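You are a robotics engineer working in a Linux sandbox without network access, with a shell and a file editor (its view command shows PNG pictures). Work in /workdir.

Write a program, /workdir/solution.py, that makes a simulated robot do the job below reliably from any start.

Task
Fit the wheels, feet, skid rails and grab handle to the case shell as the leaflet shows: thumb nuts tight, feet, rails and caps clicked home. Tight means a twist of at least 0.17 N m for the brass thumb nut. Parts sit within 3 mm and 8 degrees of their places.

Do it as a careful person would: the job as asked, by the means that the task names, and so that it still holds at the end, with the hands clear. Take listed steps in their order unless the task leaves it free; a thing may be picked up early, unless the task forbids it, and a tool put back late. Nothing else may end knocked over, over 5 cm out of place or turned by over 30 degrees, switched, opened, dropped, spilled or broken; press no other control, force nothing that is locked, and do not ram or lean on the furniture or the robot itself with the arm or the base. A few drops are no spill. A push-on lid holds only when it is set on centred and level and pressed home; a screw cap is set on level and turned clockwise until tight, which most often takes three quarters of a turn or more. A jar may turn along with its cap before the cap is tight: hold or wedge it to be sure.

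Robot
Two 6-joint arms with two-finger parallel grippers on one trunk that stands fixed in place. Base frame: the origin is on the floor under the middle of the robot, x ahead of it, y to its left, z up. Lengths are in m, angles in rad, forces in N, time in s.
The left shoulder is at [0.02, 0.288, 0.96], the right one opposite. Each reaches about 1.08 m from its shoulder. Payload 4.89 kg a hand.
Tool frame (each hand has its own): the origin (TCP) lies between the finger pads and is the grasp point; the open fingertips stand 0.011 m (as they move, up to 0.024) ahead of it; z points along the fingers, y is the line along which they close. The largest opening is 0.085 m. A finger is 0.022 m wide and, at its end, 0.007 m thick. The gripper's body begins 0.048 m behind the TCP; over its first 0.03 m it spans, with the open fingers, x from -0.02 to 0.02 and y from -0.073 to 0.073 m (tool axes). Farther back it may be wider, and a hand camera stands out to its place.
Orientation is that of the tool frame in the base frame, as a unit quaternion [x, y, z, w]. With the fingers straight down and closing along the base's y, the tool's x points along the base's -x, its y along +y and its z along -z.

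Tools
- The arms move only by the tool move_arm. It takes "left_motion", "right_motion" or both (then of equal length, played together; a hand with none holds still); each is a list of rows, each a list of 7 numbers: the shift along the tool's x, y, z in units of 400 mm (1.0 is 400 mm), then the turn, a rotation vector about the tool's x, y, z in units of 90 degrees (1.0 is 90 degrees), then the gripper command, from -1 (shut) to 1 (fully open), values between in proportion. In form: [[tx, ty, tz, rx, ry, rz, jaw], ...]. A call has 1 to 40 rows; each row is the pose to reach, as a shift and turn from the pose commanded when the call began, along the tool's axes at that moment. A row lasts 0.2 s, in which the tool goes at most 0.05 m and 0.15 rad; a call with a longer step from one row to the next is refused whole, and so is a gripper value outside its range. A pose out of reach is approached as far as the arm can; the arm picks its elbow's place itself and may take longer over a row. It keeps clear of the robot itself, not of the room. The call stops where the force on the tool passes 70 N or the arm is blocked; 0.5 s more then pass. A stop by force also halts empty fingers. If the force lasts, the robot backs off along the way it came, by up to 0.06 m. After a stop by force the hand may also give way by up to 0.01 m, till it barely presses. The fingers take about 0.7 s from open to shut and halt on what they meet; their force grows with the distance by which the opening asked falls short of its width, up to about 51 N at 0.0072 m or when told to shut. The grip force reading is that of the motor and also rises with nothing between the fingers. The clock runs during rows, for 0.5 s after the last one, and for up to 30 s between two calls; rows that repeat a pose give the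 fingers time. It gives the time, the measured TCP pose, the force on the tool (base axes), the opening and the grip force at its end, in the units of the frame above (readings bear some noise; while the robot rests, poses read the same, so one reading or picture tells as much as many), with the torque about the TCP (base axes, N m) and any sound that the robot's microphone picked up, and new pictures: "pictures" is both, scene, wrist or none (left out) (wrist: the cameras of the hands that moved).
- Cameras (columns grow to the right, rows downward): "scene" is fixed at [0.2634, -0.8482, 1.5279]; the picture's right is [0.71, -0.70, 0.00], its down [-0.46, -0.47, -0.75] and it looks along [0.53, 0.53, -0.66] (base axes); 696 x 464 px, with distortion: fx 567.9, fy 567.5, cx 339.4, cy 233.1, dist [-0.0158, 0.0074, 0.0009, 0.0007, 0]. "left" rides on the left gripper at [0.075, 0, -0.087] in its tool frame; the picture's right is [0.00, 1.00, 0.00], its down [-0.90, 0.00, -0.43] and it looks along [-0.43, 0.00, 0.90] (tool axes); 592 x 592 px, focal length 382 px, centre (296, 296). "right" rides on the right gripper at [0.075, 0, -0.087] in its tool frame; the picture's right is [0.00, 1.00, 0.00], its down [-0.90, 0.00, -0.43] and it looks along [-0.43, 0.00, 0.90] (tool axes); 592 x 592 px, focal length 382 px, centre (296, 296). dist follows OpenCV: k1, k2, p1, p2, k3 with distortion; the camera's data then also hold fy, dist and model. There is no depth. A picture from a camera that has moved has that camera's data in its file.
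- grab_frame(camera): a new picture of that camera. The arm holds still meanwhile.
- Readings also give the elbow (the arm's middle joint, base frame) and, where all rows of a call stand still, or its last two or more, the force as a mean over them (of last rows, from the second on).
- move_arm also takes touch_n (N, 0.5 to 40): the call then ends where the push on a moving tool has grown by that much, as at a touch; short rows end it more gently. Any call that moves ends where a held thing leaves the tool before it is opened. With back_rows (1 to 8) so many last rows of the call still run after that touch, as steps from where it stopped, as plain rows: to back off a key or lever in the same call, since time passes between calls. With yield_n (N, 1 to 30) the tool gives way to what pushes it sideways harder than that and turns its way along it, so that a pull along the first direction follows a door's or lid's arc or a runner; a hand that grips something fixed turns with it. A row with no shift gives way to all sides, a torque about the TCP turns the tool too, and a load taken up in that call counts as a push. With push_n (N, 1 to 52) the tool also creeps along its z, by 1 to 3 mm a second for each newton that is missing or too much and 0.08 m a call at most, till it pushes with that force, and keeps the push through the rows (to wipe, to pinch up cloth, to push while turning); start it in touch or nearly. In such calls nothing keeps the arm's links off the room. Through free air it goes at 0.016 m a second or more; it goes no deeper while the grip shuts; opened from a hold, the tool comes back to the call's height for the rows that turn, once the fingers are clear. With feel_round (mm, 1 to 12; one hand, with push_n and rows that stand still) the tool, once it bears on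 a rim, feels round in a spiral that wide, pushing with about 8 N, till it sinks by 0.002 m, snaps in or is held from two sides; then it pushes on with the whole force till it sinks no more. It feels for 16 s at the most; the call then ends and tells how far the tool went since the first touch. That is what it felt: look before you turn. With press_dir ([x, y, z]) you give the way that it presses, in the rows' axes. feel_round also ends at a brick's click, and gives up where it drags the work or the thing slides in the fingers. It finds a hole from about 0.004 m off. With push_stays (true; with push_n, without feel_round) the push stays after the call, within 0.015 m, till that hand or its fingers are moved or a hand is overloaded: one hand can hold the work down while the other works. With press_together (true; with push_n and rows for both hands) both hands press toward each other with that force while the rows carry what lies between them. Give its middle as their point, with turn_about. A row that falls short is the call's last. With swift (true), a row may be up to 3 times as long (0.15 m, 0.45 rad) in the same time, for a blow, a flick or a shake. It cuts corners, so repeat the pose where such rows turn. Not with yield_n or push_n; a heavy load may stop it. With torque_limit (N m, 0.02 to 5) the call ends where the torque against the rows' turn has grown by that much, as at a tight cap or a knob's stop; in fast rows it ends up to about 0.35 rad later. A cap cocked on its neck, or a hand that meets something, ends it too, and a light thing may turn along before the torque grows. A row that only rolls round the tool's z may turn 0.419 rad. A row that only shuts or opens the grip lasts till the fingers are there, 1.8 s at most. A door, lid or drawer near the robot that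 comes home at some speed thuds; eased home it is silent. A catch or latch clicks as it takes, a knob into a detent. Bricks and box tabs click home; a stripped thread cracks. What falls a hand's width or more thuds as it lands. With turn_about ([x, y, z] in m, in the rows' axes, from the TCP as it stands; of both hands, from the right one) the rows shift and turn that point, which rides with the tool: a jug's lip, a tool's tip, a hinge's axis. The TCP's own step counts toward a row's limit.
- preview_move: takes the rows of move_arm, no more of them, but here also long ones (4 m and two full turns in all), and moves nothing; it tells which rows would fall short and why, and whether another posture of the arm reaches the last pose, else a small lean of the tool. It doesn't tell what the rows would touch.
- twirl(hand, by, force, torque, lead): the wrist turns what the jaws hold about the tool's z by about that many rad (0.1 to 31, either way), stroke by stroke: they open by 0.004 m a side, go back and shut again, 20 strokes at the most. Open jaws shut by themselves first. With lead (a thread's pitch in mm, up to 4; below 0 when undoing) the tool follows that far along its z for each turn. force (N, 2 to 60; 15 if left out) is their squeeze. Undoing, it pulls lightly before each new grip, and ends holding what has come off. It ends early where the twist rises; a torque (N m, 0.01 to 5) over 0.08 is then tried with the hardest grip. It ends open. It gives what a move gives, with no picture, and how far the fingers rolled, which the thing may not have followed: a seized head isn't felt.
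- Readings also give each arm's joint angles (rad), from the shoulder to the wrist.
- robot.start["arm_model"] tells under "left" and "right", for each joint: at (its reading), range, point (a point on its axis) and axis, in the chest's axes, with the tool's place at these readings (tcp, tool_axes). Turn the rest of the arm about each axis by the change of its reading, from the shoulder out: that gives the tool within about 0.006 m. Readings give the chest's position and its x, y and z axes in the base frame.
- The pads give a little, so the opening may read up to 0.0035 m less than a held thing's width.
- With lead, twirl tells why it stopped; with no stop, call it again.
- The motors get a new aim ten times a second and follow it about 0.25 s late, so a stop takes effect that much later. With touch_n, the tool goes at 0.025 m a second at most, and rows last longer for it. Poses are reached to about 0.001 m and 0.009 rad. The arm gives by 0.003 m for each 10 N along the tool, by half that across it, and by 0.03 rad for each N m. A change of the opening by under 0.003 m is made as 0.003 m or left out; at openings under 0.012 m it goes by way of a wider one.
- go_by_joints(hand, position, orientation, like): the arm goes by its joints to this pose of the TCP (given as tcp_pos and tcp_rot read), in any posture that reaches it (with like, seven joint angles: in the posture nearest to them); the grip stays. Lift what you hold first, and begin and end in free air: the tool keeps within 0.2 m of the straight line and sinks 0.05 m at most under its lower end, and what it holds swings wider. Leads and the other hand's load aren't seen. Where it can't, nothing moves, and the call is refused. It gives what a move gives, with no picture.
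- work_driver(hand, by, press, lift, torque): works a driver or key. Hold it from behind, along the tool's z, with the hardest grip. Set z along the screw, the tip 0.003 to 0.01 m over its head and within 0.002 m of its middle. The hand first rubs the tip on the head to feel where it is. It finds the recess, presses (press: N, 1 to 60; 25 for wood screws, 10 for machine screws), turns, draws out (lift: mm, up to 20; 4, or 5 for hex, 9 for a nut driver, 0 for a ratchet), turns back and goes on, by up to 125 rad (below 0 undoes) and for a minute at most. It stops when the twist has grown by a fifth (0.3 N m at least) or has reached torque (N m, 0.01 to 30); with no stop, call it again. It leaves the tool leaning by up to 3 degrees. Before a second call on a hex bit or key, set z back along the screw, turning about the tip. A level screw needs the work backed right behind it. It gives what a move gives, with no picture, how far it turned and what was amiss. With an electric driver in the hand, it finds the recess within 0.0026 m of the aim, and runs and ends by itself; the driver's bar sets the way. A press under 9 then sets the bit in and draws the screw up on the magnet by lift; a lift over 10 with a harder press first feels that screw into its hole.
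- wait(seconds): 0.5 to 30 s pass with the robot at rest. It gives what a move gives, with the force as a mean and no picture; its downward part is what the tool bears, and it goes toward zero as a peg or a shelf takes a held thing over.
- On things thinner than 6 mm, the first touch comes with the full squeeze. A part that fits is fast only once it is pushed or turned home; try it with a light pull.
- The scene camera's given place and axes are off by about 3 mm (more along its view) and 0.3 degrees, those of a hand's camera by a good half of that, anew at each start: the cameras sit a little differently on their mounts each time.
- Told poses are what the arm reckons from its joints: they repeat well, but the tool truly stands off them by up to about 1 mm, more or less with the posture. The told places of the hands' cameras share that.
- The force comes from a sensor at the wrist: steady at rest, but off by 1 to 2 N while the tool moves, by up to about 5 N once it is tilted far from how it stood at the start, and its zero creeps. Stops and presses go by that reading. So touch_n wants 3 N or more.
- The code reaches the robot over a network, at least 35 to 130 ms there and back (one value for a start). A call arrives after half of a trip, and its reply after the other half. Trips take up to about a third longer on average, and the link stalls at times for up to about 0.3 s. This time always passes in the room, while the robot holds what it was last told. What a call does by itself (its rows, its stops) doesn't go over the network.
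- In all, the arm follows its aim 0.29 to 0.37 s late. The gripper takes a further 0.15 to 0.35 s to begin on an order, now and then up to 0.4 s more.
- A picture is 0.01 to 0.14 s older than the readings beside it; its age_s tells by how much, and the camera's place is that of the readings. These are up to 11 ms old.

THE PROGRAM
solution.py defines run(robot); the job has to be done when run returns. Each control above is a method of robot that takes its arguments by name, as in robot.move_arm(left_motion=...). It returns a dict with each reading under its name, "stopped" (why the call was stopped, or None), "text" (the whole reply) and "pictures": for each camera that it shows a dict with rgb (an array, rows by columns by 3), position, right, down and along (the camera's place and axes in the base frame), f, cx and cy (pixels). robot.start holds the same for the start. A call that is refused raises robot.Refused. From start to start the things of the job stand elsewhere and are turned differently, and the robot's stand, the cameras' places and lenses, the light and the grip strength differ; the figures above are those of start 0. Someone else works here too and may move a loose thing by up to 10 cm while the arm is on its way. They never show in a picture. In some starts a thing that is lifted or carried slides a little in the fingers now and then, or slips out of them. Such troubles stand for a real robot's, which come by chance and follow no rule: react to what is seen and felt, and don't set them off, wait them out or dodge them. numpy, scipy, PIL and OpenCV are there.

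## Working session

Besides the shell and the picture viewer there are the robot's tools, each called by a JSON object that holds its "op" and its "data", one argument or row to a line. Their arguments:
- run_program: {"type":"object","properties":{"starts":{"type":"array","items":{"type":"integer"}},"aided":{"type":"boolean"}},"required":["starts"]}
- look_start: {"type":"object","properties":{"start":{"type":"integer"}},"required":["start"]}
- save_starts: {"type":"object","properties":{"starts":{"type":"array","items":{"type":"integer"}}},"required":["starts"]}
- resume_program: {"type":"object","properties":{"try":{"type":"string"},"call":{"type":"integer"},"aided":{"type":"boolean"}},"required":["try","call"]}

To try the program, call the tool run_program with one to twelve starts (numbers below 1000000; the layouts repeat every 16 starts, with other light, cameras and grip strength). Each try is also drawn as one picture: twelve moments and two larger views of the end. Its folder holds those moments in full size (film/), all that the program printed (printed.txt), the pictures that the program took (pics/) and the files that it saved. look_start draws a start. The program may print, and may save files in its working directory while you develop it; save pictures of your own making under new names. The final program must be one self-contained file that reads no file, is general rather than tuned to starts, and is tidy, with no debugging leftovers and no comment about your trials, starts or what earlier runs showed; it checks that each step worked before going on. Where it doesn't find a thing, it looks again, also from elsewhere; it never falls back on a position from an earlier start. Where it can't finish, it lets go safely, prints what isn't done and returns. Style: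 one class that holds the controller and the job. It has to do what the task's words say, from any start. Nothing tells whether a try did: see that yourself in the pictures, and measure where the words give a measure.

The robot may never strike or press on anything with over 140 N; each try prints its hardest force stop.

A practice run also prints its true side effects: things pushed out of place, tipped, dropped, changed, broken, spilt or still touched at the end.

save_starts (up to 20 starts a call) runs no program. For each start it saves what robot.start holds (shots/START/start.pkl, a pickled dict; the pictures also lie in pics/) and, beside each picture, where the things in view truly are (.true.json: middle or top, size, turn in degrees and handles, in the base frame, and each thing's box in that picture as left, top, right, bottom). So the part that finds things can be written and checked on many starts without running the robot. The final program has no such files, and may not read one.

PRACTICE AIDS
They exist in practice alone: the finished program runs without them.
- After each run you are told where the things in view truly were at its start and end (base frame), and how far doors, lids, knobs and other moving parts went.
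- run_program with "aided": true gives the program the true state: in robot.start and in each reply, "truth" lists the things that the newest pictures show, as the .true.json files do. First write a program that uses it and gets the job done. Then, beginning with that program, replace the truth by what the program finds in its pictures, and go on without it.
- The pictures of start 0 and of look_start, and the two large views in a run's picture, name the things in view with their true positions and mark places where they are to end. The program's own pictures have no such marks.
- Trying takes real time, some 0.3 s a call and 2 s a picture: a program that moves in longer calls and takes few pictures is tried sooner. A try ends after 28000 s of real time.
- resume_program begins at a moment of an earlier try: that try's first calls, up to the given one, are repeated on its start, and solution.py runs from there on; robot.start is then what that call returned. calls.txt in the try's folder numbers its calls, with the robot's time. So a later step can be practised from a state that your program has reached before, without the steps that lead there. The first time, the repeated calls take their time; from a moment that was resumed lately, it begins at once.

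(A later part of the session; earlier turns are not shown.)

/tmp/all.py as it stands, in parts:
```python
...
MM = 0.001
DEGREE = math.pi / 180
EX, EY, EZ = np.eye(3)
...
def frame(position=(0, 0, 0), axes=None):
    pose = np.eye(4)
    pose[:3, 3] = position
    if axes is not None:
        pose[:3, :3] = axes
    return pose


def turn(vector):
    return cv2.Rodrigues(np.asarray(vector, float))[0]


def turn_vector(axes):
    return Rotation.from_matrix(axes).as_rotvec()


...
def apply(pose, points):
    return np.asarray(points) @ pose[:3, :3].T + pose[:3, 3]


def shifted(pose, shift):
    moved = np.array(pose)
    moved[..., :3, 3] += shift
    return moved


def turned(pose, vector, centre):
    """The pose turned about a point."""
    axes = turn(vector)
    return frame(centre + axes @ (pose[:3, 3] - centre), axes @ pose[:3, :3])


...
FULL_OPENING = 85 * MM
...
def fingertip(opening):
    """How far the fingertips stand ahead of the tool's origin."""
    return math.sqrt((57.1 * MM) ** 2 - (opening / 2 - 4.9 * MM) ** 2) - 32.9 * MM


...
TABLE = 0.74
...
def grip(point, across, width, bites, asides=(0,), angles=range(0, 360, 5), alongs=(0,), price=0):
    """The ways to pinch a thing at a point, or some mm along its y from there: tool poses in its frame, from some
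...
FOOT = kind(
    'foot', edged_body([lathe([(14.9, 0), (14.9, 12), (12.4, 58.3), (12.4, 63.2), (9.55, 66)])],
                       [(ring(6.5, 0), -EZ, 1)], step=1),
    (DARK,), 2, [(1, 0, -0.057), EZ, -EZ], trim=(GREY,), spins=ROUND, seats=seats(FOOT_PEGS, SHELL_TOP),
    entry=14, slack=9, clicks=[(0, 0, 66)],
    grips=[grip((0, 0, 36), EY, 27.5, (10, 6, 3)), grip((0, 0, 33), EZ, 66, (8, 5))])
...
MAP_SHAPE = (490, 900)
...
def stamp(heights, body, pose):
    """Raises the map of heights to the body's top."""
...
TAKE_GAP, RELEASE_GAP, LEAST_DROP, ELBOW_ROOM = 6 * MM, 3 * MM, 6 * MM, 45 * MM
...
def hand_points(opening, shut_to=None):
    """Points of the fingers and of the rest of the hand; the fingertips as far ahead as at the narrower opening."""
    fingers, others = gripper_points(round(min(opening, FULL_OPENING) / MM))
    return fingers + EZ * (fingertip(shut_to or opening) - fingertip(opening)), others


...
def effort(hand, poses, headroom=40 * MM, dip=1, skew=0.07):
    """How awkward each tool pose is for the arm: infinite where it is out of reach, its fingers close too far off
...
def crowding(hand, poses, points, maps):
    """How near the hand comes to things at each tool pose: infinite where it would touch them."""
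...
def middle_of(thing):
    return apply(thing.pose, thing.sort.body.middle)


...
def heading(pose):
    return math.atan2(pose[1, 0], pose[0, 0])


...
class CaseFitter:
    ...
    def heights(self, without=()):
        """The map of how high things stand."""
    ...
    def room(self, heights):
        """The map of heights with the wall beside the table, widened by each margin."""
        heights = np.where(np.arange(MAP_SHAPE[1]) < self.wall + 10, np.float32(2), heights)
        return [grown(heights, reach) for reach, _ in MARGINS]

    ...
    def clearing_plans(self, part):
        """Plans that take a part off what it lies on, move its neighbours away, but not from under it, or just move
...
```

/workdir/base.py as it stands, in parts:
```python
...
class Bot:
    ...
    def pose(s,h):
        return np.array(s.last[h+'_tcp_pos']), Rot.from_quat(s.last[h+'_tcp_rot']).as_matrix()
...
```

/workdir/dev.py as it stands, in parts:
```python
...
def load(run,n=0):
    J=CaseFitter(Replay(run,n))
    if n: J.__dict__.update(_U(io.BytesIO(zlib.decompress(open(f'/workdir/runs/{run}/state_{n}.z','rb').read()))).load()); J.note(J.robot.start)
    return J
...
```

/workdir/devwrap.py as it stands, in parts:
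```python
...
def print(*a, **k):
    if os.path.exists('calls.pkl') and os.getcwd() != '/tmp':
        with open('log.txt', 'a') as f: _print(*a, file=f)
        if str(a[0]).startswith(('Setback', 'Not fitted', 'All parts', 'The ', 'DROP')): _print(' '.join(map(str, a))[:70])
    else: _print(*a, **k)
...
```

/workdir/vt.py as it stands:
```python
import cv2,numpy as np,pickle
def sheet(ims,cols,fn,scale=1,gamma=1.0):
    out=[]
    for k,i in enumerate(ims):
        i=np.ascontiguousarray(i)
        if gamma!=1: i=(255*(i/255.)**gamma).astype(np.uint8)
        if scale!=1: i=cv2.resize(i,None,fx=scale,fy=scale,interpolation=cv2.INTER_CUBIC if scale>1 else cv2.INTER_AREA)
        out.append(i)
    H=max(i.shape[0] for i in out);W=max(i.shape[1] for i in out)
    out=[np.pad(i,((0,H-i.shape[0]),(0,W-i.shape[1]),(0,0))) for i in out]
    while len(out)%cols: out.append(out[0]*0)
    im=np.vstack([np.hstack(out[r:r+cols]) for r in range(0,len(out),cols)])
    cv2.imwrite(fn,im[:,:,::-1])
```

View /workdir/v/a.png

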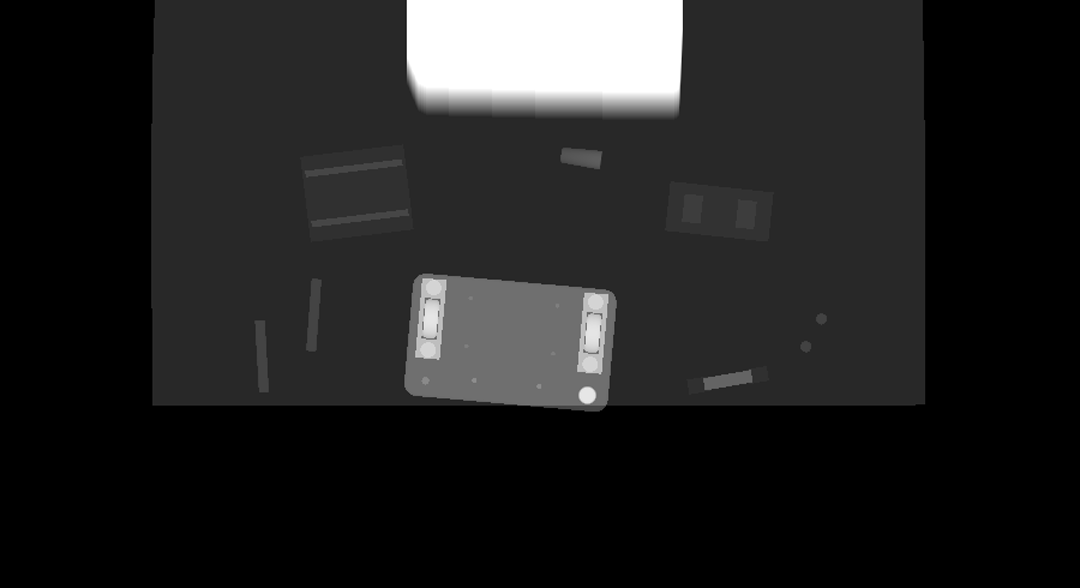

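```bash
cd /workdir && cat t9.py; cat > q.py <<'E'
from dev import *
J=load('034_start77',411)
part=max((p for p in J.loose if p.sort is FOOT),key=lambda p:middle_of(p)[0])
def options(part,pose,hand='right'):
    body=part.sort.body
    points=np.vstack([body.points, body.vertices]) - body.middle
    H=J.heights([part]); own=np.zeros(MAP_SHAPE,np.float32); stamp(own,body,pose); M=[np.maximum(m,own) for m in J.room(H)]
    out=[]
    for yaw in range(0,180,10):
        across, along, _ = turn(EZ * yaw * DEGREE) @ pose[:3, :3]
        for s in (0,-10,10,-20,20):
            spread=points[np.abs(points@along-s*MM)<20*MM]@across
            if not len(spread): continue
            w=np.ptp(spread)/MM
            if w>77: continue
            pt=(body.middle+along*s*MM+across*(spread.max()+spread.min())/2)/MM
            for bite in (8,4,0,-4):
                g=grip(pt,across,w,(bite,),(0,-8,8)); T=pose@g.holds
                c=effort(hand,T,skew=.07); k=np.flatnonzero(np.isfinite(c))
                if len(k):
                    c=c[k]+crowding(hand,T[k],hand_points(g.width+2*TAKE_GAP,g.width),M)+g.costs[k]
                    if np.isfinite(c.min()):
                        t=T[k[c.argmin()]]; low=apply(t,hand_points(g.width)[0])[:,2].min()-TABLE
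                        out.append((c.min(),yaw,s,round(w,1),bite,round(low*1000,1),t[:3,2]))
    for o in sorted(out,key=lambda o:o[0])[:25]: print(o)
    print('---')
options(part,part.pose)
ax=part.pose[:3,2]; print(ax, heading(part.pose), math.degrees(math.atan2(ax[1],ax[0])))
for yaw in (-126,54):
    p=turned(part.pose,EZ*((yaw-math.degrees(math.atan2(ax[1],ax[0])))*DEGREE),middle_of(part)); p=shifted(p,(1.105-middle_of(part)[0],-0.134-middle_of(part)[1],0))
    options(part,p)
E
python q.py
```

```text
"""offline fuzz with dropped models: t9.py seed count [sort names]"""
from dev import *
import mujoco
from multiprocessing import Pool
def show(p): return f'{p.part.sort.name[:4]} {p.hand[0]} w{p.pinch.width*1000:.0f}{"R" if p.pinch.least<4*MM else ""} {p.target[2,:3].round(1)}'.replace('-0. ','0').replace('0. ','0').replace('  ',' ')
RUNS=[f'034_start{k}' for k in range(72,84)]+[f'029_start{k}' for k in range(68,72)]
def states(R): return sorted(int(f.split('_')[-1][:-2]) for f in glob.glob(f'/workdir/runs/{R}/state_*.z'))
def settle(J,part,vel=np.zeros(6),T=2.5):
    meshes,geoms=[],[]
    def add(c):
        meshes.append(f'<mesh name="m{len(meshes)}" vertex="{" ".join("%.5f"%x for x in c.ravel())}"/>'); return f'<geom type="mesh" mesh="m{len(meshes)-1}"/>'
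    mid=middle_of(part)
    for th in J.things():
        if th is not part:
            for c,m,r in zip(th.sort.body.corners,th.sort.body.middles,th.sort.body.radii):
                if np.linalg.norm((apply(th.pose,m)-mid)[:2])<r+0.25: geoms.append(add(apply(th.pose,c)))
    own=''.join(add(c) for c in part.sort.body.corners)
    m=mujoco.MjModel.from_xml_string(f'<mujoco><option timestep="0.001" cone="elliptic"/><default><geom friction="0.5 0.005 0.0004" condim="6" solref="0.004 1"/></default><asset>{"".join(meshes)}</asset><worldbody><geom type="plane" size="3 3 1" pos="0 0 {TABLE}"/>{"".join(geoms)}<body><freejoint/>{own}</body></worldbody></mujoco>')
    d=mujoco.MjData(m); q=Rotation.from_matrix(part.pose[:3,:3]).as_quat(); d.qpos[:]=[*part.pose[:3,3],q[3],*q[:3]]; d.qvel[:]=vel
    mujoco.mj_step(m,d,int(T/0.001))
    part.pose=frame(d.qpos[:3],Rotation.from_quat([*d.qpos[4:],d.qpos[3]]).as_matrix())
    res=nearest_rest(part.sort,part.pose); up=max((part.pose@s for s in part.sort.spins),key=lambda q:q[2,:3]@res[2,:3])
    if up[2,:3]@res[2,:3]>math.cos(2*DEGREE): part.pose=turned(up,swing(up[:3,:3]@res[2,:3],EZ),apply(up,part.sort.body.middle))
def setup(seed,names):
    rng=np.random.default_rng(seed); R=RUNS[rng.integers(len(RUNS))]
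    sort=SORTS[names[rng.integers(len(names))]]
    for n in rng.permutation(states(R)):
        J=load(R,int(n)); J.used_spots=[]; J.in_doubt=False; J.clicks=[]
        if next((s for s in STEPS if J.undone(s)),None) is sort and any(p.sort is sort for p in J.loose) and (sort is HOUSING or J.shell_in_reach()): break
    else: return None
    J.dev=J.dev_fit=J.dev_save=lambda *a:None
    parts=[p for p in J.loose if p.sort is sort]; plan=min((J.plan_seating(p,p.pose) for p in parts),key=lambda p:p.cost)
    if np.isfinite(plan.cost): part,a,b=plan.part,plan.start,plan.target
    else: part=parts[0]; a=part.pose; b=frame((J.shell.pose@J.free_seats(sort)[0])[:3,3],a[:3,:3])
    s=0 if rng.random()<0.25 else rng.random()**1.3
    d=(b-a)[:3,3]*(1,1,0); pose=frame(a[:3,3]+s*d+rng.normal(size=3)*0.006*(1,1,0),turn(s*turn_vector(b[:3,:3]@a[:3,:3].T))@turn(rng.normal(size=3)*0.08)@a[:3,:3])
    pose[2,3]+=TABLE+0.115-apply(pose,sort.body.vertices)[:,2].min(); part.pose=pose
    settle(J,part,np.r_[unit(d)*0.17*(s>0)*rng.random(),rng.normal(size=3)*2.5])
    return J,R,n,part
class Done(BaseException): pass
def one(a):
    seed,names=a; s=setup(seed,names)
    if s is None: return None
    J,R,n,part=s; sort=part.sort; t=time.time(); mid=middle_of(part)
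    out=[f'{seed} {R[-2:]}/{n} {sort.name} up{part.pose[2,:3].round(1)} sh{(apply(inverse(J.shell.pose),mid)*1000).round()} d{stretch(nearest_hand(mid),mid):.2f}:']
    def fit(plan):
        if plan.part is part: raise Done
        out.append('fit other'); J.count_in(plan.part,inverse(J.shell.pose)@plan.target); plan.part.fast=True; settle(J,part,T=1)
    def take(plan): J.cur=plan
    def set_down(pose):
        p=J.cur; out.append(show(p)); p.part.pose=shifted(pose,EZ*MM); J.used_spots.append(pose[:2,3]); settle(J,p.part,T=1)
        if p.part is not part: settle(J,part,T=1)
    def slide(plan):
        out.append(f'slide {((plan.target-J.shell.pose)[:2,3]*1000).round()} {math.degrees(heading(inverse(J.shell.pose)@plan.target)):.0f}')
        for pose in line(J.shell.pose,plan.target,15*MM): J.shell.pose=pose; settle(J,part,T=0.3)
    def finish(p,view):
        p.fast=True
        if p is part: out.append('seated by itself'); raise Done
    J.fit,J.take,J.set_down,J.slide_shell,J.finish,J.look_at=fit,take,set_down,slide,finish,lambda *a:None
    ok=False
    try:
        for k in range(14): J.advance(sort)
        out.append('LOOP')
    except Done: ok=True
    except J.Setback as e: out.append(f'STUCK {e}')
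    return ok,len([o for o in out if o!='fit other'])-1,' | '.join(out)+f' {time.time()-t:.0f}s',sort.name,seed
if __name__=='__main__':
    names=[x.replace('_',' ') for x in sys.argv[3:]] or [s.name for s in STEPS]; tally={}
    seeds=[int(x) for x in sys.argv[1].split(',')] if ',' in sys.argv[1] else [int(sys.argv[1])+k for k in range(int(sys.argv[2]))]
    with Pool(2) as p:
        for r in p.imap_unordered(one,[(s,names) for s in seeds]):
            if r is None: continue
            tally.setdefault(r[3],[]).append(r[1] if r[0] else 'X')
            if not r[0] or r[1]>4 or os.environ.get('ALL'): print('ok  ' if r[0] else 'FAIL',re.sub(' +',' ',r[2])[:230],flush=True)
    for k in sorted(tally): print(k,''.join(map(str,tally[k])))
(np.float64(0.9930899287015142), 60, -20, np.float64(56.3), -4, np.float64(11.4), array([ 0.47,  0.27, -0.84]))
(np.float64(1.0269590183543653), 60, -20, np.float64(56.3), 0, np.float64(8.0), array([ 0.47,  0.27, -0.84]))
(np.float64(1.06515569725048), 60, -20, np.float64(56.3), 4, np.float64(4.7), array([ 0.47,  0.27, -0.84]))
(np.float64(1.1409418548667913), 70, -20, np.float64(63.0), -4, np.float64(11.4), array([ 0.52,  0.19, -0.83]))
(np.float64(1.1580309014067858), 50, -20, np.float64(50.9), -4, np.float64(10.6), array([ 0.47,  0.39, -0.79]))
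(np.float64(1.1702506021231565), 70, -20, np.float64(63.0), 0, np.float64(8.0), array([ 0.52,  0.19, -0.83]))
(np.float64(1.171276541114423), 80, -20, np.float64(68.8), -4, np.float64(11.3), array([ 0.55,  0.1 , -0.83]))
(np.float64(1.1748694614494581), 60, -10, np.float64(66.7), -4, np.float64(10.5), array([ 0.53,  0.31, -0.79]))
(np.float64(1.1912151602168615), 50, -20, np.float64(50.9), 0, np.float64(7.4), array([ 0.47,  0.39, -0.79]))
(np.float64(1.2014496029199058), 80, -20, np.float64(68.8), 0, np.float64(8.0), array([ 0.55,  0.1 , -0.83]))
(np.float64(1.2020964454182472), 70, -20, np.float64(63.0), 4, np.float64(4.7), array([ 0.52,  0.19, -0.83]))
(np.float64(1.2103701944929675), 60, -10, np.float64(66.7), 0, np.float64(7.4), array([ 0.53,  0.31, -0.79]))
(np.float64(1.2282029171260445), 50, -20, np.float64(50.9), 4, np.float64(4.2), array([ 0.47,  0.39, -0.79]))
(np.float64(1.2343522090414136), 80, -20, np.float64(68.8), 4, np.float64(4.7), array([ 0.55,  0.1 , -0.83]))
(np.float64(1.2372280293538662), 70, -20, np.float64(63.0), 8, np.float64(1.4), array([ 0.52,  0.19, -0.83]))
(np.float64(1.2500606505196186), 60, -10, np.float64(66.7), 4, np.float64(4.2), array([ 0.53,  0.31, -0.79]))
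(np.float64(1.2599082827912458), 90, -20, np.float64(68.0), -4, np.float64(11.1), array([ 0.57,  0.  , -0.82]))
(np.float64(1.2706207231984534), 50, -20, np.float64(50.9), 8, np.float64(1.1), array([ 0.47,  0.39, -0.79]))
(np.float64(1.2708393134036253), 80, -20, np.float64(68.8), 8, np.float64(1.4), array([ 0.55,  0.1 , -0.83]))
(np.float64(1.2947176929560682), 90, -20, np.float64(68.0), 0, np.float64(7.9), array([ 0.57,  0.  , -0.82]))
(np.float64(1.2958326226574), 60, -10, np.float64(66.7), 8, np.float64(1.1), array([ 0.53,  0.31, -0.79]))
(np.float64(1.3003660853789556), 70, -10, np.float64(69.8), -4, np.float64(11.4), array([ 0.52,  0.19, -0.83]))
(np.float64(1.3211291350091416), 80, -10, np.float64(70.3), -4, np.float64(11.2), array([ 0.55,  0.1 , -0.83]))
(np.float64(1.3340337138225888), 90, -20, np.float64(68.0), 4, np.float64(4.6), array([ 0.57,  0.  , -0.82]))
(np.float64(1.346477484405663), 100, -20, np.float64(67.5), 0, np.float64(6.9), array([ 0.63, -0.11, -0.76]))
---
[ 0.13  0.99 -0.06] 1.439585289648355 82.48216134589104
(np.float64(1.4934807244988633), 60, -20, np.float64(38.7), -4, np.float64(9.4), array([ 0.6 ,  0.34, -0.72]))
(np.float64(1.5390717474665616), 60, -20, np.float64(38.7), 0, np.float64(6.5), array([ 0.6 ,  0.34, -0.72]))
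(np.float64(1.6675403563847893), 70, -20, np.float64(44.3), -4, np.float64(9.5), array([ 0.64,  0.23, -0.73]))
(np.float64(1.708433283207395), 70, -20, np.float64(44.3), 0, np.float64(6.6), array([ 0.64,  0.23, -0.73]))
(np.float64(1.7550116446046296), 70, -20, np.float64(44.3), 4, np.float64(3.7), array([ 0.64,  0.23, -0.73]))
(np.float64(1.7641762735867037), 60, -20, np.float64(38.7), 4, np.float64(3.2), array([ 0.65,  0.37, -0.66]))
(np.float64(1.7814675085499343), 80, -20, np.float64(49.7), -4, np.float64(5.8), array([ 0.6 ,  0.11, -0.79]))
(np.float64(1.8037780143542868), 50, -20, np.float64(33.8), -4, np.float64(8.6), array([ 0.57,  0.48, -0.66]))
(np.float64(1.8093764371019903), 60, -10, np.float64(44.1), -4, np.float64(8.5), array([ 0.65,  0.37, -0.66]))
(np.float64(1.8663123650665856), 60, -10, np.float64(44.1), 0, np.float64(5.8), array([ 0.65,  0.37, -0.66]))
(np.float64(2.0630854551742854), 70, -10, np.float64(51.5), -4, np.float64(4.1), array([ 0.64,  0.23, -0.73]))
(np.float64(2.105179803968004), 50, -20, np.float64(33.8), 0, np.float64(5.3), array([ 0.61,  0.52, -0.6 ]))
(np.float64(2.1160948021525403), 70, -10, np.float64(51.5), 0, np.float64(1.1), array([ 0.64,  0.23, -0.73]))
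(np.float64(2.1685200092312416), 60, -10, np.float64(44.1), 4, np.float64(2.9), array([ 0.7 ,  0.4 , -0.59]))
(np.float64(2.4454967318455165), 60, -20, np.float64(38.7), 8, np.float64(7.0), array([ 0.7 ,  0.4 , -0.59]))
(np.float64(2.4589020526116525), 50, -10, np.float64(36.7), -4, np.float64(1.3), array([ 0.61,  0.52, -0.6 ]))
(np.float64(2.46608861539295), 60, 0, np.float64(47.5), -4, np.float64(1.2), array([ 0.7 ,  0.4 , -0.59]))
---
(np.float64(1.4610891877996526), 60, -20, np.float64(41.7), -4, np.float64(9.9), array([ 0.57,  0.33, -0.75]))
(np.float64(1.6438013642944185), 60, -20, np.float64(41.7), 0, np.float64(6.2), array([ 0.63,  0.36, -0.69]))
(np.float64(1.6609102774689304), 70, -20, np.float64(46.7), -4, np.float64(9.7), array([ 0.63,  0.23, -0.74]))
(np.float64(1.691121510015623), 60, -20, np.float64(41.7), 4, np.float64(3.4), array([ 0.63,  0.36, -0.69]))
(np.float64(1.7035679698777813), 70, -20, np.float64(46.7), 0, np.float64(6.7), array([ 0.63,  0.23, -0.74]))
(np.float64(1.752884647439965), 70, -20, np.float64(46.7), 4, np.float64(3.8), array([ 0.63,  0.23, -0.74]))
(np.float64(1.786343481863697), 80, -20, np.float64(51.9), -4, np.float64(5.7), array([ 0.6 ,  0.11, -0.79]))
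(np.float64(1.8338849016903827), 80, -20, np.float64(51.9), 0, np.float64(2.5), array([ 0.6 ,  0.11, -0.79]))
(np.float64(1.956561125256674), 60, -10, np.float64(45.7), -4, np.float64(8.0), array([ 0.68,  0.39, -0.62]))
(np.float64(1.9763585145870919), 50, -20, np.float64(36.4), -4, np.float64(7.9), array([ 0.6 ,  0.5 , -0.62]))
(np.float64(2.0103298970072245), 60, -10, np.float64(45.7), 0, np.float64(5.5), array([ 0.68,  0.39, -0.62]))
(np.float64(2.028605117068547), 50, -20, np.float64(36.4), 0, np.float64(5.4), array([ 0.6 ,  0.5 , -0.62]))
(np.float64(2.059130295067905), 70, -10, np.float64(53.0), -4, np.float64(4.3), array([ 0.63,  0.23, -0.74]))
(np.float64(2.3499367400510365), 60, -20, np.float64(41.7), 8, np.float64(6.8), array([ 0.68,  0.39, -0.62]))
(np.float64(2.3648022694090973), 60, -10, np.float64(45.7), 4, np.float64(2.7), array([ 0.72,  0.42, -0.55]))
---
```

```bash
cd /workdir && cat > pinch.py <<'E'
"""offline: shut two pads on a model part and lift it"""
from dev import *
import mujoco
def squeeze(sort,pose,tool,width,mu=0.7,err=(0,0,0),others=()):
    meshes=[]
    def add(c,extra=''):
        meshes.append(f'<mesh name="m{len(meshes)}" vertex="{" ".join("%.5f"%x for x in c.ravel())}"/>'); return f'<geom type="mesh" mesh="m{len(meshes)-1}" {extra}/>'
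    own=''.join(add(c,'density="1200"') for c in sort.body.corners)
    fixed=''.join(add(c) for c in others)
    tool=shifted(tool,err); q=Rotation.from_matrix(tool[:3,:3]).as_quat(); half=min(width+2*TAKE_GAP,FULL_OPENING)/2; tip=fingertip(width)
    pads=''.join(f'<body pos="0 {s*(half+.0035)} {tip-.01875}" gravcomp="1"><joint name="f{s}" type="slide" axis="0 {-s} 0" damping="40" armature="0.3" range="0 {half}"/><geom type="box" size=".011 .0035 .01875" priority="1" friction="{mu} 0.005 0.0001" condim="4" contype="2" conaffinity="2" solref="0.004 1" solimp="0.95 0.99 0.001"/></body>' for s in (1,-1))
    m=mujoco.MjModel.from_xml_string(f'''<mujoco><option timestep="0.001" cone="elliptic" impratio="10" integrator="implicitfast"/><default><geom friction="0.5 0.005 0.0002" condim="6" solref="0.004 1"/></default><asset>{"".join(meshes)}</asset><worldbody><geom type="plane" size="3 3 1" pos="0 0 {TABLE}"/>{fixed}
    <body pos="{' '.join(map(str,tool[:3,3]))}" gravcomp="1"><joint name="z" type="slide" axis="0 0 1" armature="3"/><inertial pos="0 0 0" mass="1" diaginertia="1 1 1"/><body quat="{q[3]} {q[0]} {q[1]} {q[2]}">{pads}</body></body>
    <body><freejoint/>{own.replace('density','contype="3" conaffinity="3" density')}</body></worldbody>
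    <equality><joint joint1="f1" joint2="f-1" solref="0.004 1"/></equality>
    <actuator><position joint="z" kp="8000" kv="300"/><position joint="f1" kp="6000" forcerange="-45 45"/><position joint="f-1" kp="6000" forcerange="-45 45"/></actuator></mujoco>''')
    d=mujoco.MjData(m); q=Rotation.from_matrix(pose[:3,:3]).as_quat(); d.qpos[3:]=[*pose[:3,3],q[3],*q[:3]]
    now=lambda: frame(d.qpos[3:6],Rotation.from_quat([*d.qpos[7:],d.qpos[6]]).as_matrix())
    for k in range(100): d.ctrl[1:]=k*0.0006; mujoco.mj_step(m,d,10)
    mid=apply(pose,sort.body.middle); moved=np.linalg.norm(apply(now(),sort.body.middle)-mid); before=now()
    for k in range(60): d.ctrl[0]=min(k,40)*0.0015; mujoco.mj_step(m,d,10)
    up=apply(now(),sort.body.middle)[2]-mid[2]
    return up>0.045, moved, math.degrees(np.linalg.norm(turn_vector(now()[:3,:3]@pose[:3,:3].T))), 2*(half-d.qpos[1])
E
cat > q.py <<'E'
from pinch import *
J=load('034_start77',411)
part=max((p for p in J.loose if p.sort is FOOT),key=lambda p:middle_of(p)[0])
def options(part,pose,hand='right'):
    body=part.sort.body
    points=np.vstack([body.points, body.vertices]) - body.middle
    H=J.heights([part]); own=np.zeros(MAP_SHAPE,np.float32); stamp(own,body,pose); M=[np.maximum(m,own) for m in J.room(H)]
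    out=[]
    for yaw in range(0,180,10):
        across, along, _ = turn(EZ * yaw * DEGREE) @ pose[:3, :3]
        for s in (0,-10,10,-20,20):
            spread=points[np.abs(points@along-s*MM)<20*MM]@across
            if not len(spread): continue
            w=np.ptp(spread)/MM
            if w>77: continue
            pt=(body.middle+along*s*MM+across*(spread.max()+spread.min())/2)/MM
            for bite in (8,4,0,-4):
              for aside in (0,-8,8):
                g=grip(pt,across,w,(bite,),(aside,)); T=pose@g.holds
                c=effort(hand,T,skew=.07); k=np.flatnonzero(np.isfinite(c))
                if len(k):
                    c=c[k]+crowding(hand,T[k],hand_points(g.width+2*TAKE_GAP,g.width),M)+g.costs[k]
                    if np.isfinite(c.min()):
                        t=T[k[c.argmin()]]; F=apply(t,hand_points(g.width)[0]); low=F[:,2].min()-TABLE
                        mid=apply(pose,body.middle); al=pose[:3,:3]@along
                        sec=(F[np.abs(F[:,2]-mid[2])<2.5*MM]-mid)@al
                        res=[squeeze(part.sort,pose,t,g.width,mu) for mu in (0.6,1.0)]
                        out.append((round(float(c.min()),2),yaw,s,round(float(w),1),bite,aside,'low',round(float(low)*1000,1),'sec',(np.array([sec.min(),sec.max()])*1000).round() if len(sec) else None,[(bool(a),round(b*1000),round(c_),round(o*1000)) for a,b,c_,o in res]))
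    for o in sorted(out,key=lambda o:(o[1],o[2])): print(*o)
    print('---')
plan=next(p for p in J.clearing_plans(part) if np.isfinite(p.cost)); print([squeeze(FOOT,plan.start,plan.take,plan.pinch.width,mu,(0,0,e*MM)) for mu in (.6,1) for e in (-1,1)])
options(part,part.pose)
E
time python q.py
```

```text
[(np.True_, np.float64(0.0008121991055309852), 1.6504938577751953, np.float64(0.026643707115066997)), (np.True_, np.float64(0.00237107069022962), 6.21809694919071, np.float64(0.023588001948944143)), (np.True_, np.float64(0.0008234976888481556), 1.214917419996066, np.float64(0.02663520829113812)), (np.True_, np.float64(0.0023772336738964693), 6.263782190627005, np.float64(0.02357887587881951))]
2.72 40 -20 45.7 8 -8 low 6.9 sec [-27.  -8.] [(True, 10, 31, 29), (True, 3, 16, 34)]
2.38 40 -20 45.7 8 8 low 6.9 sec [-27.  -8.] [(True, 10, 31, 29), (True, 3, 16, 34)]
1.72 40 -20 45.7 4 0 low 3.3 sec [-38. -13.] [(True, 8, 29, 30), (True, 3, 14, 33)]
2.67 40 -20 45.7 4 -8 low 9.3 sec [-26. -13.] [(True, 6, 25, 31), (True, 3, 14, 33)]
2.33 40 -20 45.7 4 8 low 9.3 sec [-26. -13.] [(True, 6, 25, 31), (True, 3, 14, 33)]
1.68 40 -20 45.7 0 0 low 6.1 sec [-38. -19.] [(True, 3, 19, 31), (True, 4, 12, 32)]
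1.76 40 -20 45.7 0 -8 low 1.4 sec [-47. -18.] [(True, 3, 18, 32), (True, 4, 11, 32)]
2.04 40 -20 45.7 0 8 low 1.4 sec [-47. -18.] [(True, 3, 18, 32), (True, 4, 11, 32)]
1.47 40 -20 45.7 -4 0 low 9.7 sec [-36. -24.] [(False, 5, 67, 0), (True, 6, 4, 27)]
1.72 40 -20 45.7 -4 -8 low 4.3 sec [-46. -24.] [(False, 15, 12, 0), (False, 7, 152, 0)]
2.0 40 -20 45.7 -4 8 low 4.3 sec [-46. -24.] [(False, 15, 12, 0), (False, 7, 152, 0)]
2.41 40 -10 51.7 4 0 low 2.7 sec [-34.  -5.] [(True, 10, 34, 29), (True, 5, 22, 32)]
2.03 40 -10 51.7 0 0 low 5.4 sec [-30.  -9.] [(True, 7, 35, 29), (True, 5, 18, 33)]
2.72 40 -10 51.7 0 8 low 11.6 sec [-19.  -9.] [(True, 6, 33, 29), (True, 4, 20, 31)]
1.74 40 -10 51.7 -4 0 low 8.8 sec [-27. -14.] [(True, 5, 33, 30), (True, 6, 16, 32)]
2.0 40 -10 51.7 -4 -8 low 2.9 sec [-40. -14.] [(True, 5, 32, 31), (True, 6, 16, 32)]
2.31 40 -10 51.7 -4 8 low 2.9 sec [-40. -14.] [(True, 5, 32, 31), (True, 6, 16, 32)]
2.37 40 0 56.9 -4 -8 low 1.5 sec [-33.  -4.] [(True, 7, 37, 29), (True, 6, 25, 31)]
1.27 50 -20 50.9 8 0 low 1.1 sec [-35.  -6.] [(True, 12, 33, 31), (True, 6, 18, 36)]
2.04 50 -20 50.9 8 -8 low 6.2 sec [-26.  -6.] [(True, 13, 35, 30), (True, 6, 19, 35)]
1.77 50 -20 50.9 8 8 low 6.2 sec [-26.  -6.] [(True, 13, 35, 30), (True, 6, 19, 35)]
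1.23 50 -20 50.9 4 0 low 4.2 sec [-35. -11.] [(True, 9, 27, 32), (True, 5, 12, 37)]
2.0 50 -20 50.9 4 -8 low 9.1 sec [-26. -12.] [(True, 8, 26, 31), (True, 5, 12, 35)]
1.73 50 -20 50.9 4 8 low 9.1 sec [-26. -12.] [(True, 8, 26, 31), (True, 5, 12, 35)]
1.19 50 -20 50.9 0 0 low 7.4 sec [-34. -17.] [(False, 8, 99, 0), (True, 6, 9, 31)]
1.44 50 -20 50.9 0 -8 low 2.5 sec [-45. -18.] [(False, 18, 22, 0), (True, 6, 5, 19)]
1.68 50 -20 50.9 0 8 low 2.5 sec [-45. -18.] [(False, 18, 22, 0), (True, 6, 5, 19)]
1.16 50 -20 50.9 -4 0 low 10.6 sec [-34. -23.] [(False, 9, 161, 0), (False, 8, 156, 0)]
1.36 50 -20 50.9 -4 -8 low 7.3 sec [-43. -24.] [(False, 19, 32, 0), (False, 6, 172, 0)]
1.56 50 -20 50.9 -4 8 low 15.5 sec [-25. -25.] [(False, 9, 45, 0), (False, 8, 174, 0)]
2.36 50 -10 59.2 8 -8 low 6.5 sec [-16.   3.] [(True, 13, 42, 29), (True, 11, 37, 30)]
2.06 50 -10 59.2 8 8 low 6.5 sec [-16.   3.] [(True, 13, 42, 29), (True, 11, 37, 30)]
1.46 50 -10 59.2 4 0 low 3.7 sec [-27.  -2.] [(True, 14, 42, 29), (True, 10, 30, 32)]
2.32 50 -10 59.2 4 -8 low 9.1 sec [-16.  -2.] [(True, 13, 43, 29), (True, 9, 26, 33)]
2.02 50 -10 59.2 4 8 low 9.1 sec [-16.  -2.] [(True, 13, 43, 29), (True, 9, 26, 33)]
1.42 50 -10 59.2 0 0 low 6.6 sec [-27.  -7.] [(True, 11, 35, 31), (True, 8, 18, 35)]
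1.55 50 -10 59.2 0 -8 low 2.5 sec [-35.  -8.] [(True, 10, 35, 31), (True, 8, 14, 37)]
1.79 50 -10 59.2 0 8 low 2.5 sec [-35.  -8.] [(True, 10, 35, 31), (True, 8, 14, 37)]
1.38 50 -10 59.2 -4 0 low 9.6 sec [-27. -14.] [(True, 9, 31, 31), (True, 9, 12, 35)]
1.52 50 -10 59.2 -4 -8 low 5.6 sec [-35. -14.] [(True, 9, 31, 31), (True, 9, 12, 35)]
1.76 50 -10 59.2 -4 8 low 5.6 sec [-35. -14.] [(True, 9, 31, 31), (True, 9, 12, 35)]
1.77 50 0 62.7 4 0 low 3.3 sec [-18.   7.] [(True, 11, 42, 29), (True, 14, 43, 29)]
2.72 50 0 62.7 4 -8 low 9.3 sec [-6.  7.] [(True, 2, 42, 27), (True, 3, 40, 27)]
2.4 50 0 62.7 4 8 low 9.3 sec [-6.  7.] [(True, 2, 42, 27), (True, 3, 40, 27)]
1.72 50 0 62.7 0 0 low 6.0 sec [-18.   1.] [(True, 14, 43, 29), (True, 11, 35, 31)]
1.8 50 0 62.7 0 -8 low 1.3 sec [-27.   2.] [(True, 15, 42, 29), (True, 11, 34, 31)]
2.07 50 0 62.7 0 8 low 1.3 sec [-27.   2.] [(True, 15, 42, 29), (True, 11, 34, 31)]
1.52 50 0 62.7 -4 0 low 9.6 sec [-17.  -4.] [(True, 9, 44, 29), (True, 9, 28, 32)]
1.76 50 0 62.7 -4 -8 low 4.2 sec [-28.  -4.] [(True, 13, 43, 29), (True, 10, 25, 34)]
2.03 50 0 62.7 -4 8 low 4.2 sec [-28.  -4.] [(True, 13, 43, 29), (True, 10, 25, 34)]
2.08 50 10 58.4 0 0 low 5.3 sec [-10.  11.] [(True, 2, 42, 28), (True, 7, 41, 28)]
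1.8 50 10 58.4 -4 0 low 8.6 sec [-7.  6.] [(True, 2, 44, 27), (True, 2, 41, 27)]
2.04 50 10 58.4 -4 -8 low 2.7 sec [-20.   6.] [(True, 10, 42, 29), (True, 13, 42, 29)]
2.35 50 10 58.4 -4 8 low 2.7 sec [-20.   6.] [(True, 10, 42, 29), (True, 13, 42, 29)]
1.78 60 -20 56.3 8 -8 low 5.9 sec [-25.  -4.] [(True, 17, 38, 31), (True, 10, 23, 36)]
1.54 60 -20 56.3 8 8 low 5.9 sec [-25.  -4.] [(True, 17, 38, 31), (True, 10, 23, 36)]
1.07 60 -20 56.3 4 0 low 4.7 sec [-35. -11.] [(False, 31, 68, 0), (True, 9, 6, 29)]
1.74 60 -20 56.3 4 -8 low 9.0 sec [-26. -10.] [(False, 11, 172, 0), (True, 8, 18, 29)]
1.51 60 -20 56.3 4 8 low 9.0 sec [-26. -10.] [(False, 11, 172, 0), (True, 8, 18, 29)]
1.03 60 -20 56.3 0 0 low 8.0 sec [-34. -17.] [(False, 25, 22, 0), (False, 9, 40, 0)]
1.26 60 -20 56.3 0 -8 low 3.7 sec [-44. -17.] [(False, 23, 50, 0), (True, 8, 10, 0)]
1.46 60 -20 56.3 0 8 low 3.7 sec [-44. -17.] [(False, 23, 50, 0), (True, 8, 10, 0)]
0.99 60 -20 56.3 -4 0 low 11.4 sec [-34. -24.] [(False, 21, 7, 0), (False, 11, 155, 0)]
1.23 60 -20 56.3 -4 -8 low 7.0 sec [-43. -24.] [(False, 15, 5, 0), (False, 8, 138, 0)]
1.43 60 -20 56.3 -4 8 low 7.0 sec [-43. -24.] [(False, 15, 5, 0), (False, 8, 138, 0)]
1.3 60 -10 66.7 8 0 low 1.1 sec [-25.   4.] [(True, 20, 52, 29), (True, 15, 34, 35)]
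2.06 60 -10 66.7 8 -8 low 6.3 sec [-16.   4.] [(True, 20, 51, 29), (True, 15, 35, 34)]
1.8 60 -10 66.7 8 8 low 6.3 sec [-16.   4.] [(True, 20, 51, 29), (True, 15, 35, 34)]
1.25 60 -10 66.7 4 0 low 4.2 sec [-25.  -1.] [(True, 19, 46, 30), (True, 14, 27, 36)]
2.02 60 -10 66.7 4 -8 low 9.2 sec [-16.  -2.] [(True, 18, 42, 31), (True, 13, 24, 36)]
1.76 60 -10 66.7 4 8 low 9.2 sec [-16.  -2.] [(True, 18, 42, 31), (True, 13, 24, 36)]
1.21 60 -10 66.7 0 0 low 7.4 sec [-24.  -7.] [(True, 15, 35, 31), (True, 12, 20, 34)]
1.41 60 -10 66.7 0 -8 low 3.8 sec [-34.  -8.] [(True, 16, 26, 33), (True, 12, 12, 38)]
1.61 60 -10 66.7 0 8 low 3.8 sec [-34.  -8.] [(True, 16, 26, 33), (True, 12, 12, 38)]
1.17 60 -10 66.7 -4 0 low 10.5 sec [-24. -13.] [(False, 15, 28, 0), (False, 13, 29, 12)]
1.37 60 -10 66.7 -4 -8 low 7.2 sec [-33. -14.] [(False, 29, 32, 0), (False, 13, 172, 0)]
1.56 60 -10 66.7 -4 8 low 7.2 sec [-33. -14.] [(False, 29, 32, 0), (False, 13, 172, 0)]
2.78 60 0 67.2 8 -8 low 6.9 sec [-7. 11.] [(True, 7, 52, 28), (True, 19, 51, 29)]
2.46 60 0 67.2 8 8 low 6.9 sec [-7. 11.] [(True, 7, 52, 28), (True, 19, 51, 29)]
1.51 60 0 67.2 4 0 low 3.6 sec [-17.   8.] [(True, 22, 53, 29), (True, 17, 41, 32)]
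2.64 60 0 67.2 4 -8 low 9.3 sec [-6.  7.] [(True, 15, 51, 29), (True, 17, 45, 30)]
2.32 60 0 67.2 4 8 low 9.3 sec [-6.  7.] [(True, 15, 51, 29), (True, 17, 45, 30)]
1.46 60 0 67.2 0 0 low 6.6 sec [-17.   3.] [(True, 19, 51, 29), (True, 14, 33, 34)]
1.59 60 0 67.2 0 -8 low 2.4 sec [-25.   2.] [(True, 19, 48, 30), (True, 14, 30, 36)]
1.82 60 0 67.2 0 8 low 2.4 sec [-25.   2.] [(True, 19, 48, 30), (True, 14, 30, 36)]
1.42 60 0 67.2 -4 0 low 9.5 sec [-17.  -4.] [(True, 18, 38, 31), (True, 12, 22, 36)]
1.55 60 0 67.2 -4 -8 low 5.5 sec [-26.  -4.] [(True, 18, 41, 31), (True, 13, 23, 36)]
1.78 60 0 67.2 -4 8 low 5.5 sec [-26.  -4.] [(True, 18, 41, 31), (True, 13, 23, 36)]
2.18 60 10 67.2 4 0 low 2.9 sec [-10.  17.] [(True, 0, 6, 64), (True, 0, 6, 63)]
2.03 60 10 67.2 0 0 low 5.3 sec [-12.  11.] [(True, 19, 52, 29), (True, 20, 53, 29)]
1.85 60 10 67.2 0 -8 low 1.1 sec [-18.  12.] [(True, 0, 54, 29), (True, 1, 47, 30)]
2.12 60 10 67.2 0 8 low 1.1 sec [-18.  12.] [(True, 0, 54, 29), (True, 1, 47, 30)]
1.83 60 10 67.2 -4 0 low 8.6 sec [-7.  6.] [(True, 13, 51, 29), (True, 16, 44, 30)]
1.8 60 10 67.2 -4 -8 low 4.0 sec [-18.   6.] [(True, 21, 52, 29), (True, 17, 42, 32)]
2.07 60 10 67.2 -4 8 low 4.0 sec [-18.   6.] [(True, 21, 52, 29), (True, 17, 42, 32)]
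1.24 70 -20 63.0 8 0 low 1.4 sec [-34.  -6.] [(False, 33, 59, 0), (True, 15, 18, 22)]
1.74 70 -20 63.0 8 -8 low 6.0 sec [-25.  -6.] [(False, 21, 92, 0), (True, 13, 25, 28)]
1.2 70 -20 63.0 4 0 low 4.7 sec [-35. -11.] [(False, 32, 59, 0), (True, 14, 16, 19)]
1.63 70 -20 63.0 4 -8 low 9.1 sec [-25.  -9.] [(False, 119, 56, 0), (False, 12, 12, 0)]
1.17 70 -20 63.0 0 0 low 8.0 sec [-34. -17.] [(False, 24, 7, 0), (False, 14, 92, 0)]
1.58 70 -20 63.0 0 -8 low 12.4 sec [-25. -16.] [(False, 18, 61, 0), (False, 13, 149, 0)]
1.37 70 -20 63.0 0 8 low 5.0 sec [-43. -17.] [(False, 21, 24, 0), (False, 13, 35, 0)]
1.14 70 -20 63.0 -4 0 low 11.4 sec [-34. -24.] [(False, 25, 32, 0), (False, 18, 114, 0)]
1.55 70 -20 63.0 -4 -8 low 15.8 sec [-25. -25.] [(False, 24, 24, 0), (False, 20, 38, 0)]
1.34 70 -20 63.0 -4 8 low 8.5 sec [-43. -26.] [(False, 22, 32, 0), (False, 14, 99, 0)]
1.49 70 -10 69.8 8 0 low 1.0 sec [-25.   4.] [(False, 74, 122, 0), (False, 59, 177, 0)]
1.45 70 -10 69.8 4 0 low 4.2 sec [-25.  -1.] [(True, 22, 40, 32), (True, 17, 24, 38)]
1.86 70 -10 69.8 4 -8 low 9.2 sec [-16.  -2.] [(True, 20, 43, 28), (True, 17, 28, 33)]
1.41 70 -10 69.8 0 0 low 7.3 sec [-24.  -7.] [(False, 215, 151, 0), (False, 17, 152, 0)]
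1.81 70 -10 69.8 0 -8 low 12.3 sec [-15.  -9.] [(False, 18, 48, 0), (False, 13, 93, 0)]
1.55 70 -10 69.8 0 8 low 3.7 sec [-34.  -8.] [(False, 32, 51, 0), (True, 16, 16, 23)]
1.3 70 -10 69.8 -4 0 low 11.4 sec [-24. -14.] [(False, 19, 22, 0), (False, 15, 151, 0)]
1.77 70 -10 69.8 -4 -8 low 15.4 sec [-15. -15.] [(False, 21, 150, 0), (False, 16, 80, 0)]
1.52 70 -10 69.8 -4 8 low 7.0 sec [-33. -14.] [(False, 29, 32, 0), (False, 17, 106, 0)]
1.79 70 0 69.8 0 8 low 2.3 sec [-25.   2.] [(True, 23, 42, 32), (True, 18, 29, 37)]
1.52 70 0 69.8 -4 0 low 10.4 sec [-14.  -3.] [(False, 18, 107, 0), (True, 13, 27, 29)]
1.75 70 0 69.8 -4 8 low 5.5 sec [-26.  -4.] [(False, 22, 175, 0), (True, 17, 26, 31)]
1.27 80 -20 68.8 8 0 low 1.4 sec [-34.  -6.] [(False, 35, 70, 0), (False, 21, 39, 0)]
1.23 80 -20 68.8 4 0 low 4.7 sec [-35. -11.] [(False, 32, 43, 0), (False, 20, 160, 0)]
1.2 80 -20 68.8 0 0 low 8.0 sec [-34. -17.] [(False, 29, 24, 0), (False, 36, 79, 0)]
1.62 80 -20 68.8 0 -8 low 12.5 sec [-25. -16.] [(False, 50, 176, 0), (False, 20, 123, 0)]
1.39 80 -20 68.8 0 8 low 4.9 sec [-43. -17.] [(False, 25, 35, 0), (False, 19, 37, 0)]
1.17 80 -20 68.8 -4 0 low 11.3 sec [-34. -24.] [(False, 26, 10, 0), (False, 24, 24, 0)]
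1.58 80 -20 68.8 -4 -8 low 15.8 sec [-25. -25.] [(False, 31, 6, 0), (False, 30, 22, 0)]
1.36 80 -20 68.8 -4 8 low 8.4 sec [-43. -26.] [(False, 22, 15, 0), (False, 19, 22, 0)]
1.84 80 -10 70.3 0 -8 low 12.1 sec [-15.  -8.] [(False, 23, 151, 0), (False, 16, 127, 0)]
1.58 80 -10 70.3 0 8 low 3.4 sec [-34.  -7.] [(False, 31, 36, 0), (False, 21, 156, 0)]
1.32 80 -10 70.3 -4 0 low 11.2 sec [-24. -14.] [(False, 34, 17, 0), (False, 19, 113, 0)]
1.8 80 -10 70.3 -4 -8 low 15.2 sec [-15. -15.] [(False, 32, 32, 0), (False, 22, 163, 0)]
1.54 80 -10 70.3 -4 8 low 6.7 sec [-33. -13.] [(False, 31, 42, 0), (False, 19, 39, 0)]
1.33 90 -20 68.0 4 0 low 4.6 sec [-35. -11.] [(False, 31, 30, 0), (False, 25, 71, 0)]
1.29 90 -20 68.0 0 0 low 7.9 sec [-34. -17.] [(False, 29, 17, 0), (False, 25, 35, 0)]
1.53 90 -20 68.0 0 8 low 3.3 sec [-44. -18.] [(False, 26, 25, 0), (False, 25, 21, 0)]
1.26 90 -20 68.0 -4 0 low 11.1 sec [-34. -24.] [(False, 28, 13, 0), (False, 27, 19, 0)]
1.68 90 -20 68.0 -4 -8 low 15.7 sec [-25. -25.] [(False, 32, 6, 0), (False, 49, 50, 0)]
1.5 90 -20 68.0 -4 8 low 6.6 sec [-43. -23.] [(False, 0, 0, 0), (False, 0, 0, 0)]
1.68 90 -10 68.8 0 8 low 3.4 sec [-34.  -8.] [(False, 31, 26, 0), (False, 29, 51, 0)]
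2.01 90 -10 68.8 -4 -8 low 15.3 sec [-15. -15.] [(False, 34, 5, 0), (False, 38, 58, 0)]
1.63 90 -10 68.8 -4 8 low 6.7 sec [-33. -14.] [(False, 30, 28, 0), (False, 25, 48, 0)]
1.39 100 -20 67.5 4 0 low 3.8 sec [-36. -11.] [(False, 30, 36, 0), (False, 101, 138, 0)]
1.35 100 -20 67.5 0 0 low 6.9 sec [-36. -17.] [(False, 30, 23, 0), (False, 24, 16, 0)]
1.5 100 -20 67.5 0 -8 low 3.1 sec [-44. -17.] [(False, 0, 0, 0), (False, 0, 0, 0)]
1.71 100 -20 67.5 0 8 low 3.1 sec [-44. -17.] [(False, 0, 0, 0), (False, 0, 0, 0)]
1.41 100 -20 67.5 -4 0 low 10.0 sec [-36. -23.] [(False, 0, 0, 0), (False, 0, 0, 0)]
1.46 100 -20 67.5 -4 -8 low 6.3 sec [-45. -23.] [(False, 0, 0, 0), (False, 0, 0, 0)]
1.67 100 -20 67.5 -4 8 low 6.3 sec [-45. -23.] [(False, 0, 0, 0), (False, 0, 0, 0)]
1.79 100 -10 67.6 -4 -8 low 5.0 sec [-36. -14.] [(False, 31, 30, 0), (False, 42, 131, 0)]
2.03 100 -10 67.6 -4 8 low 5.0 sec [-36. -14.] [(False, 31, 30, 0), (False, 42, 131, 0)]
---
real	0m18.981s
user	0m18.571s
sys	0m0.243s
```

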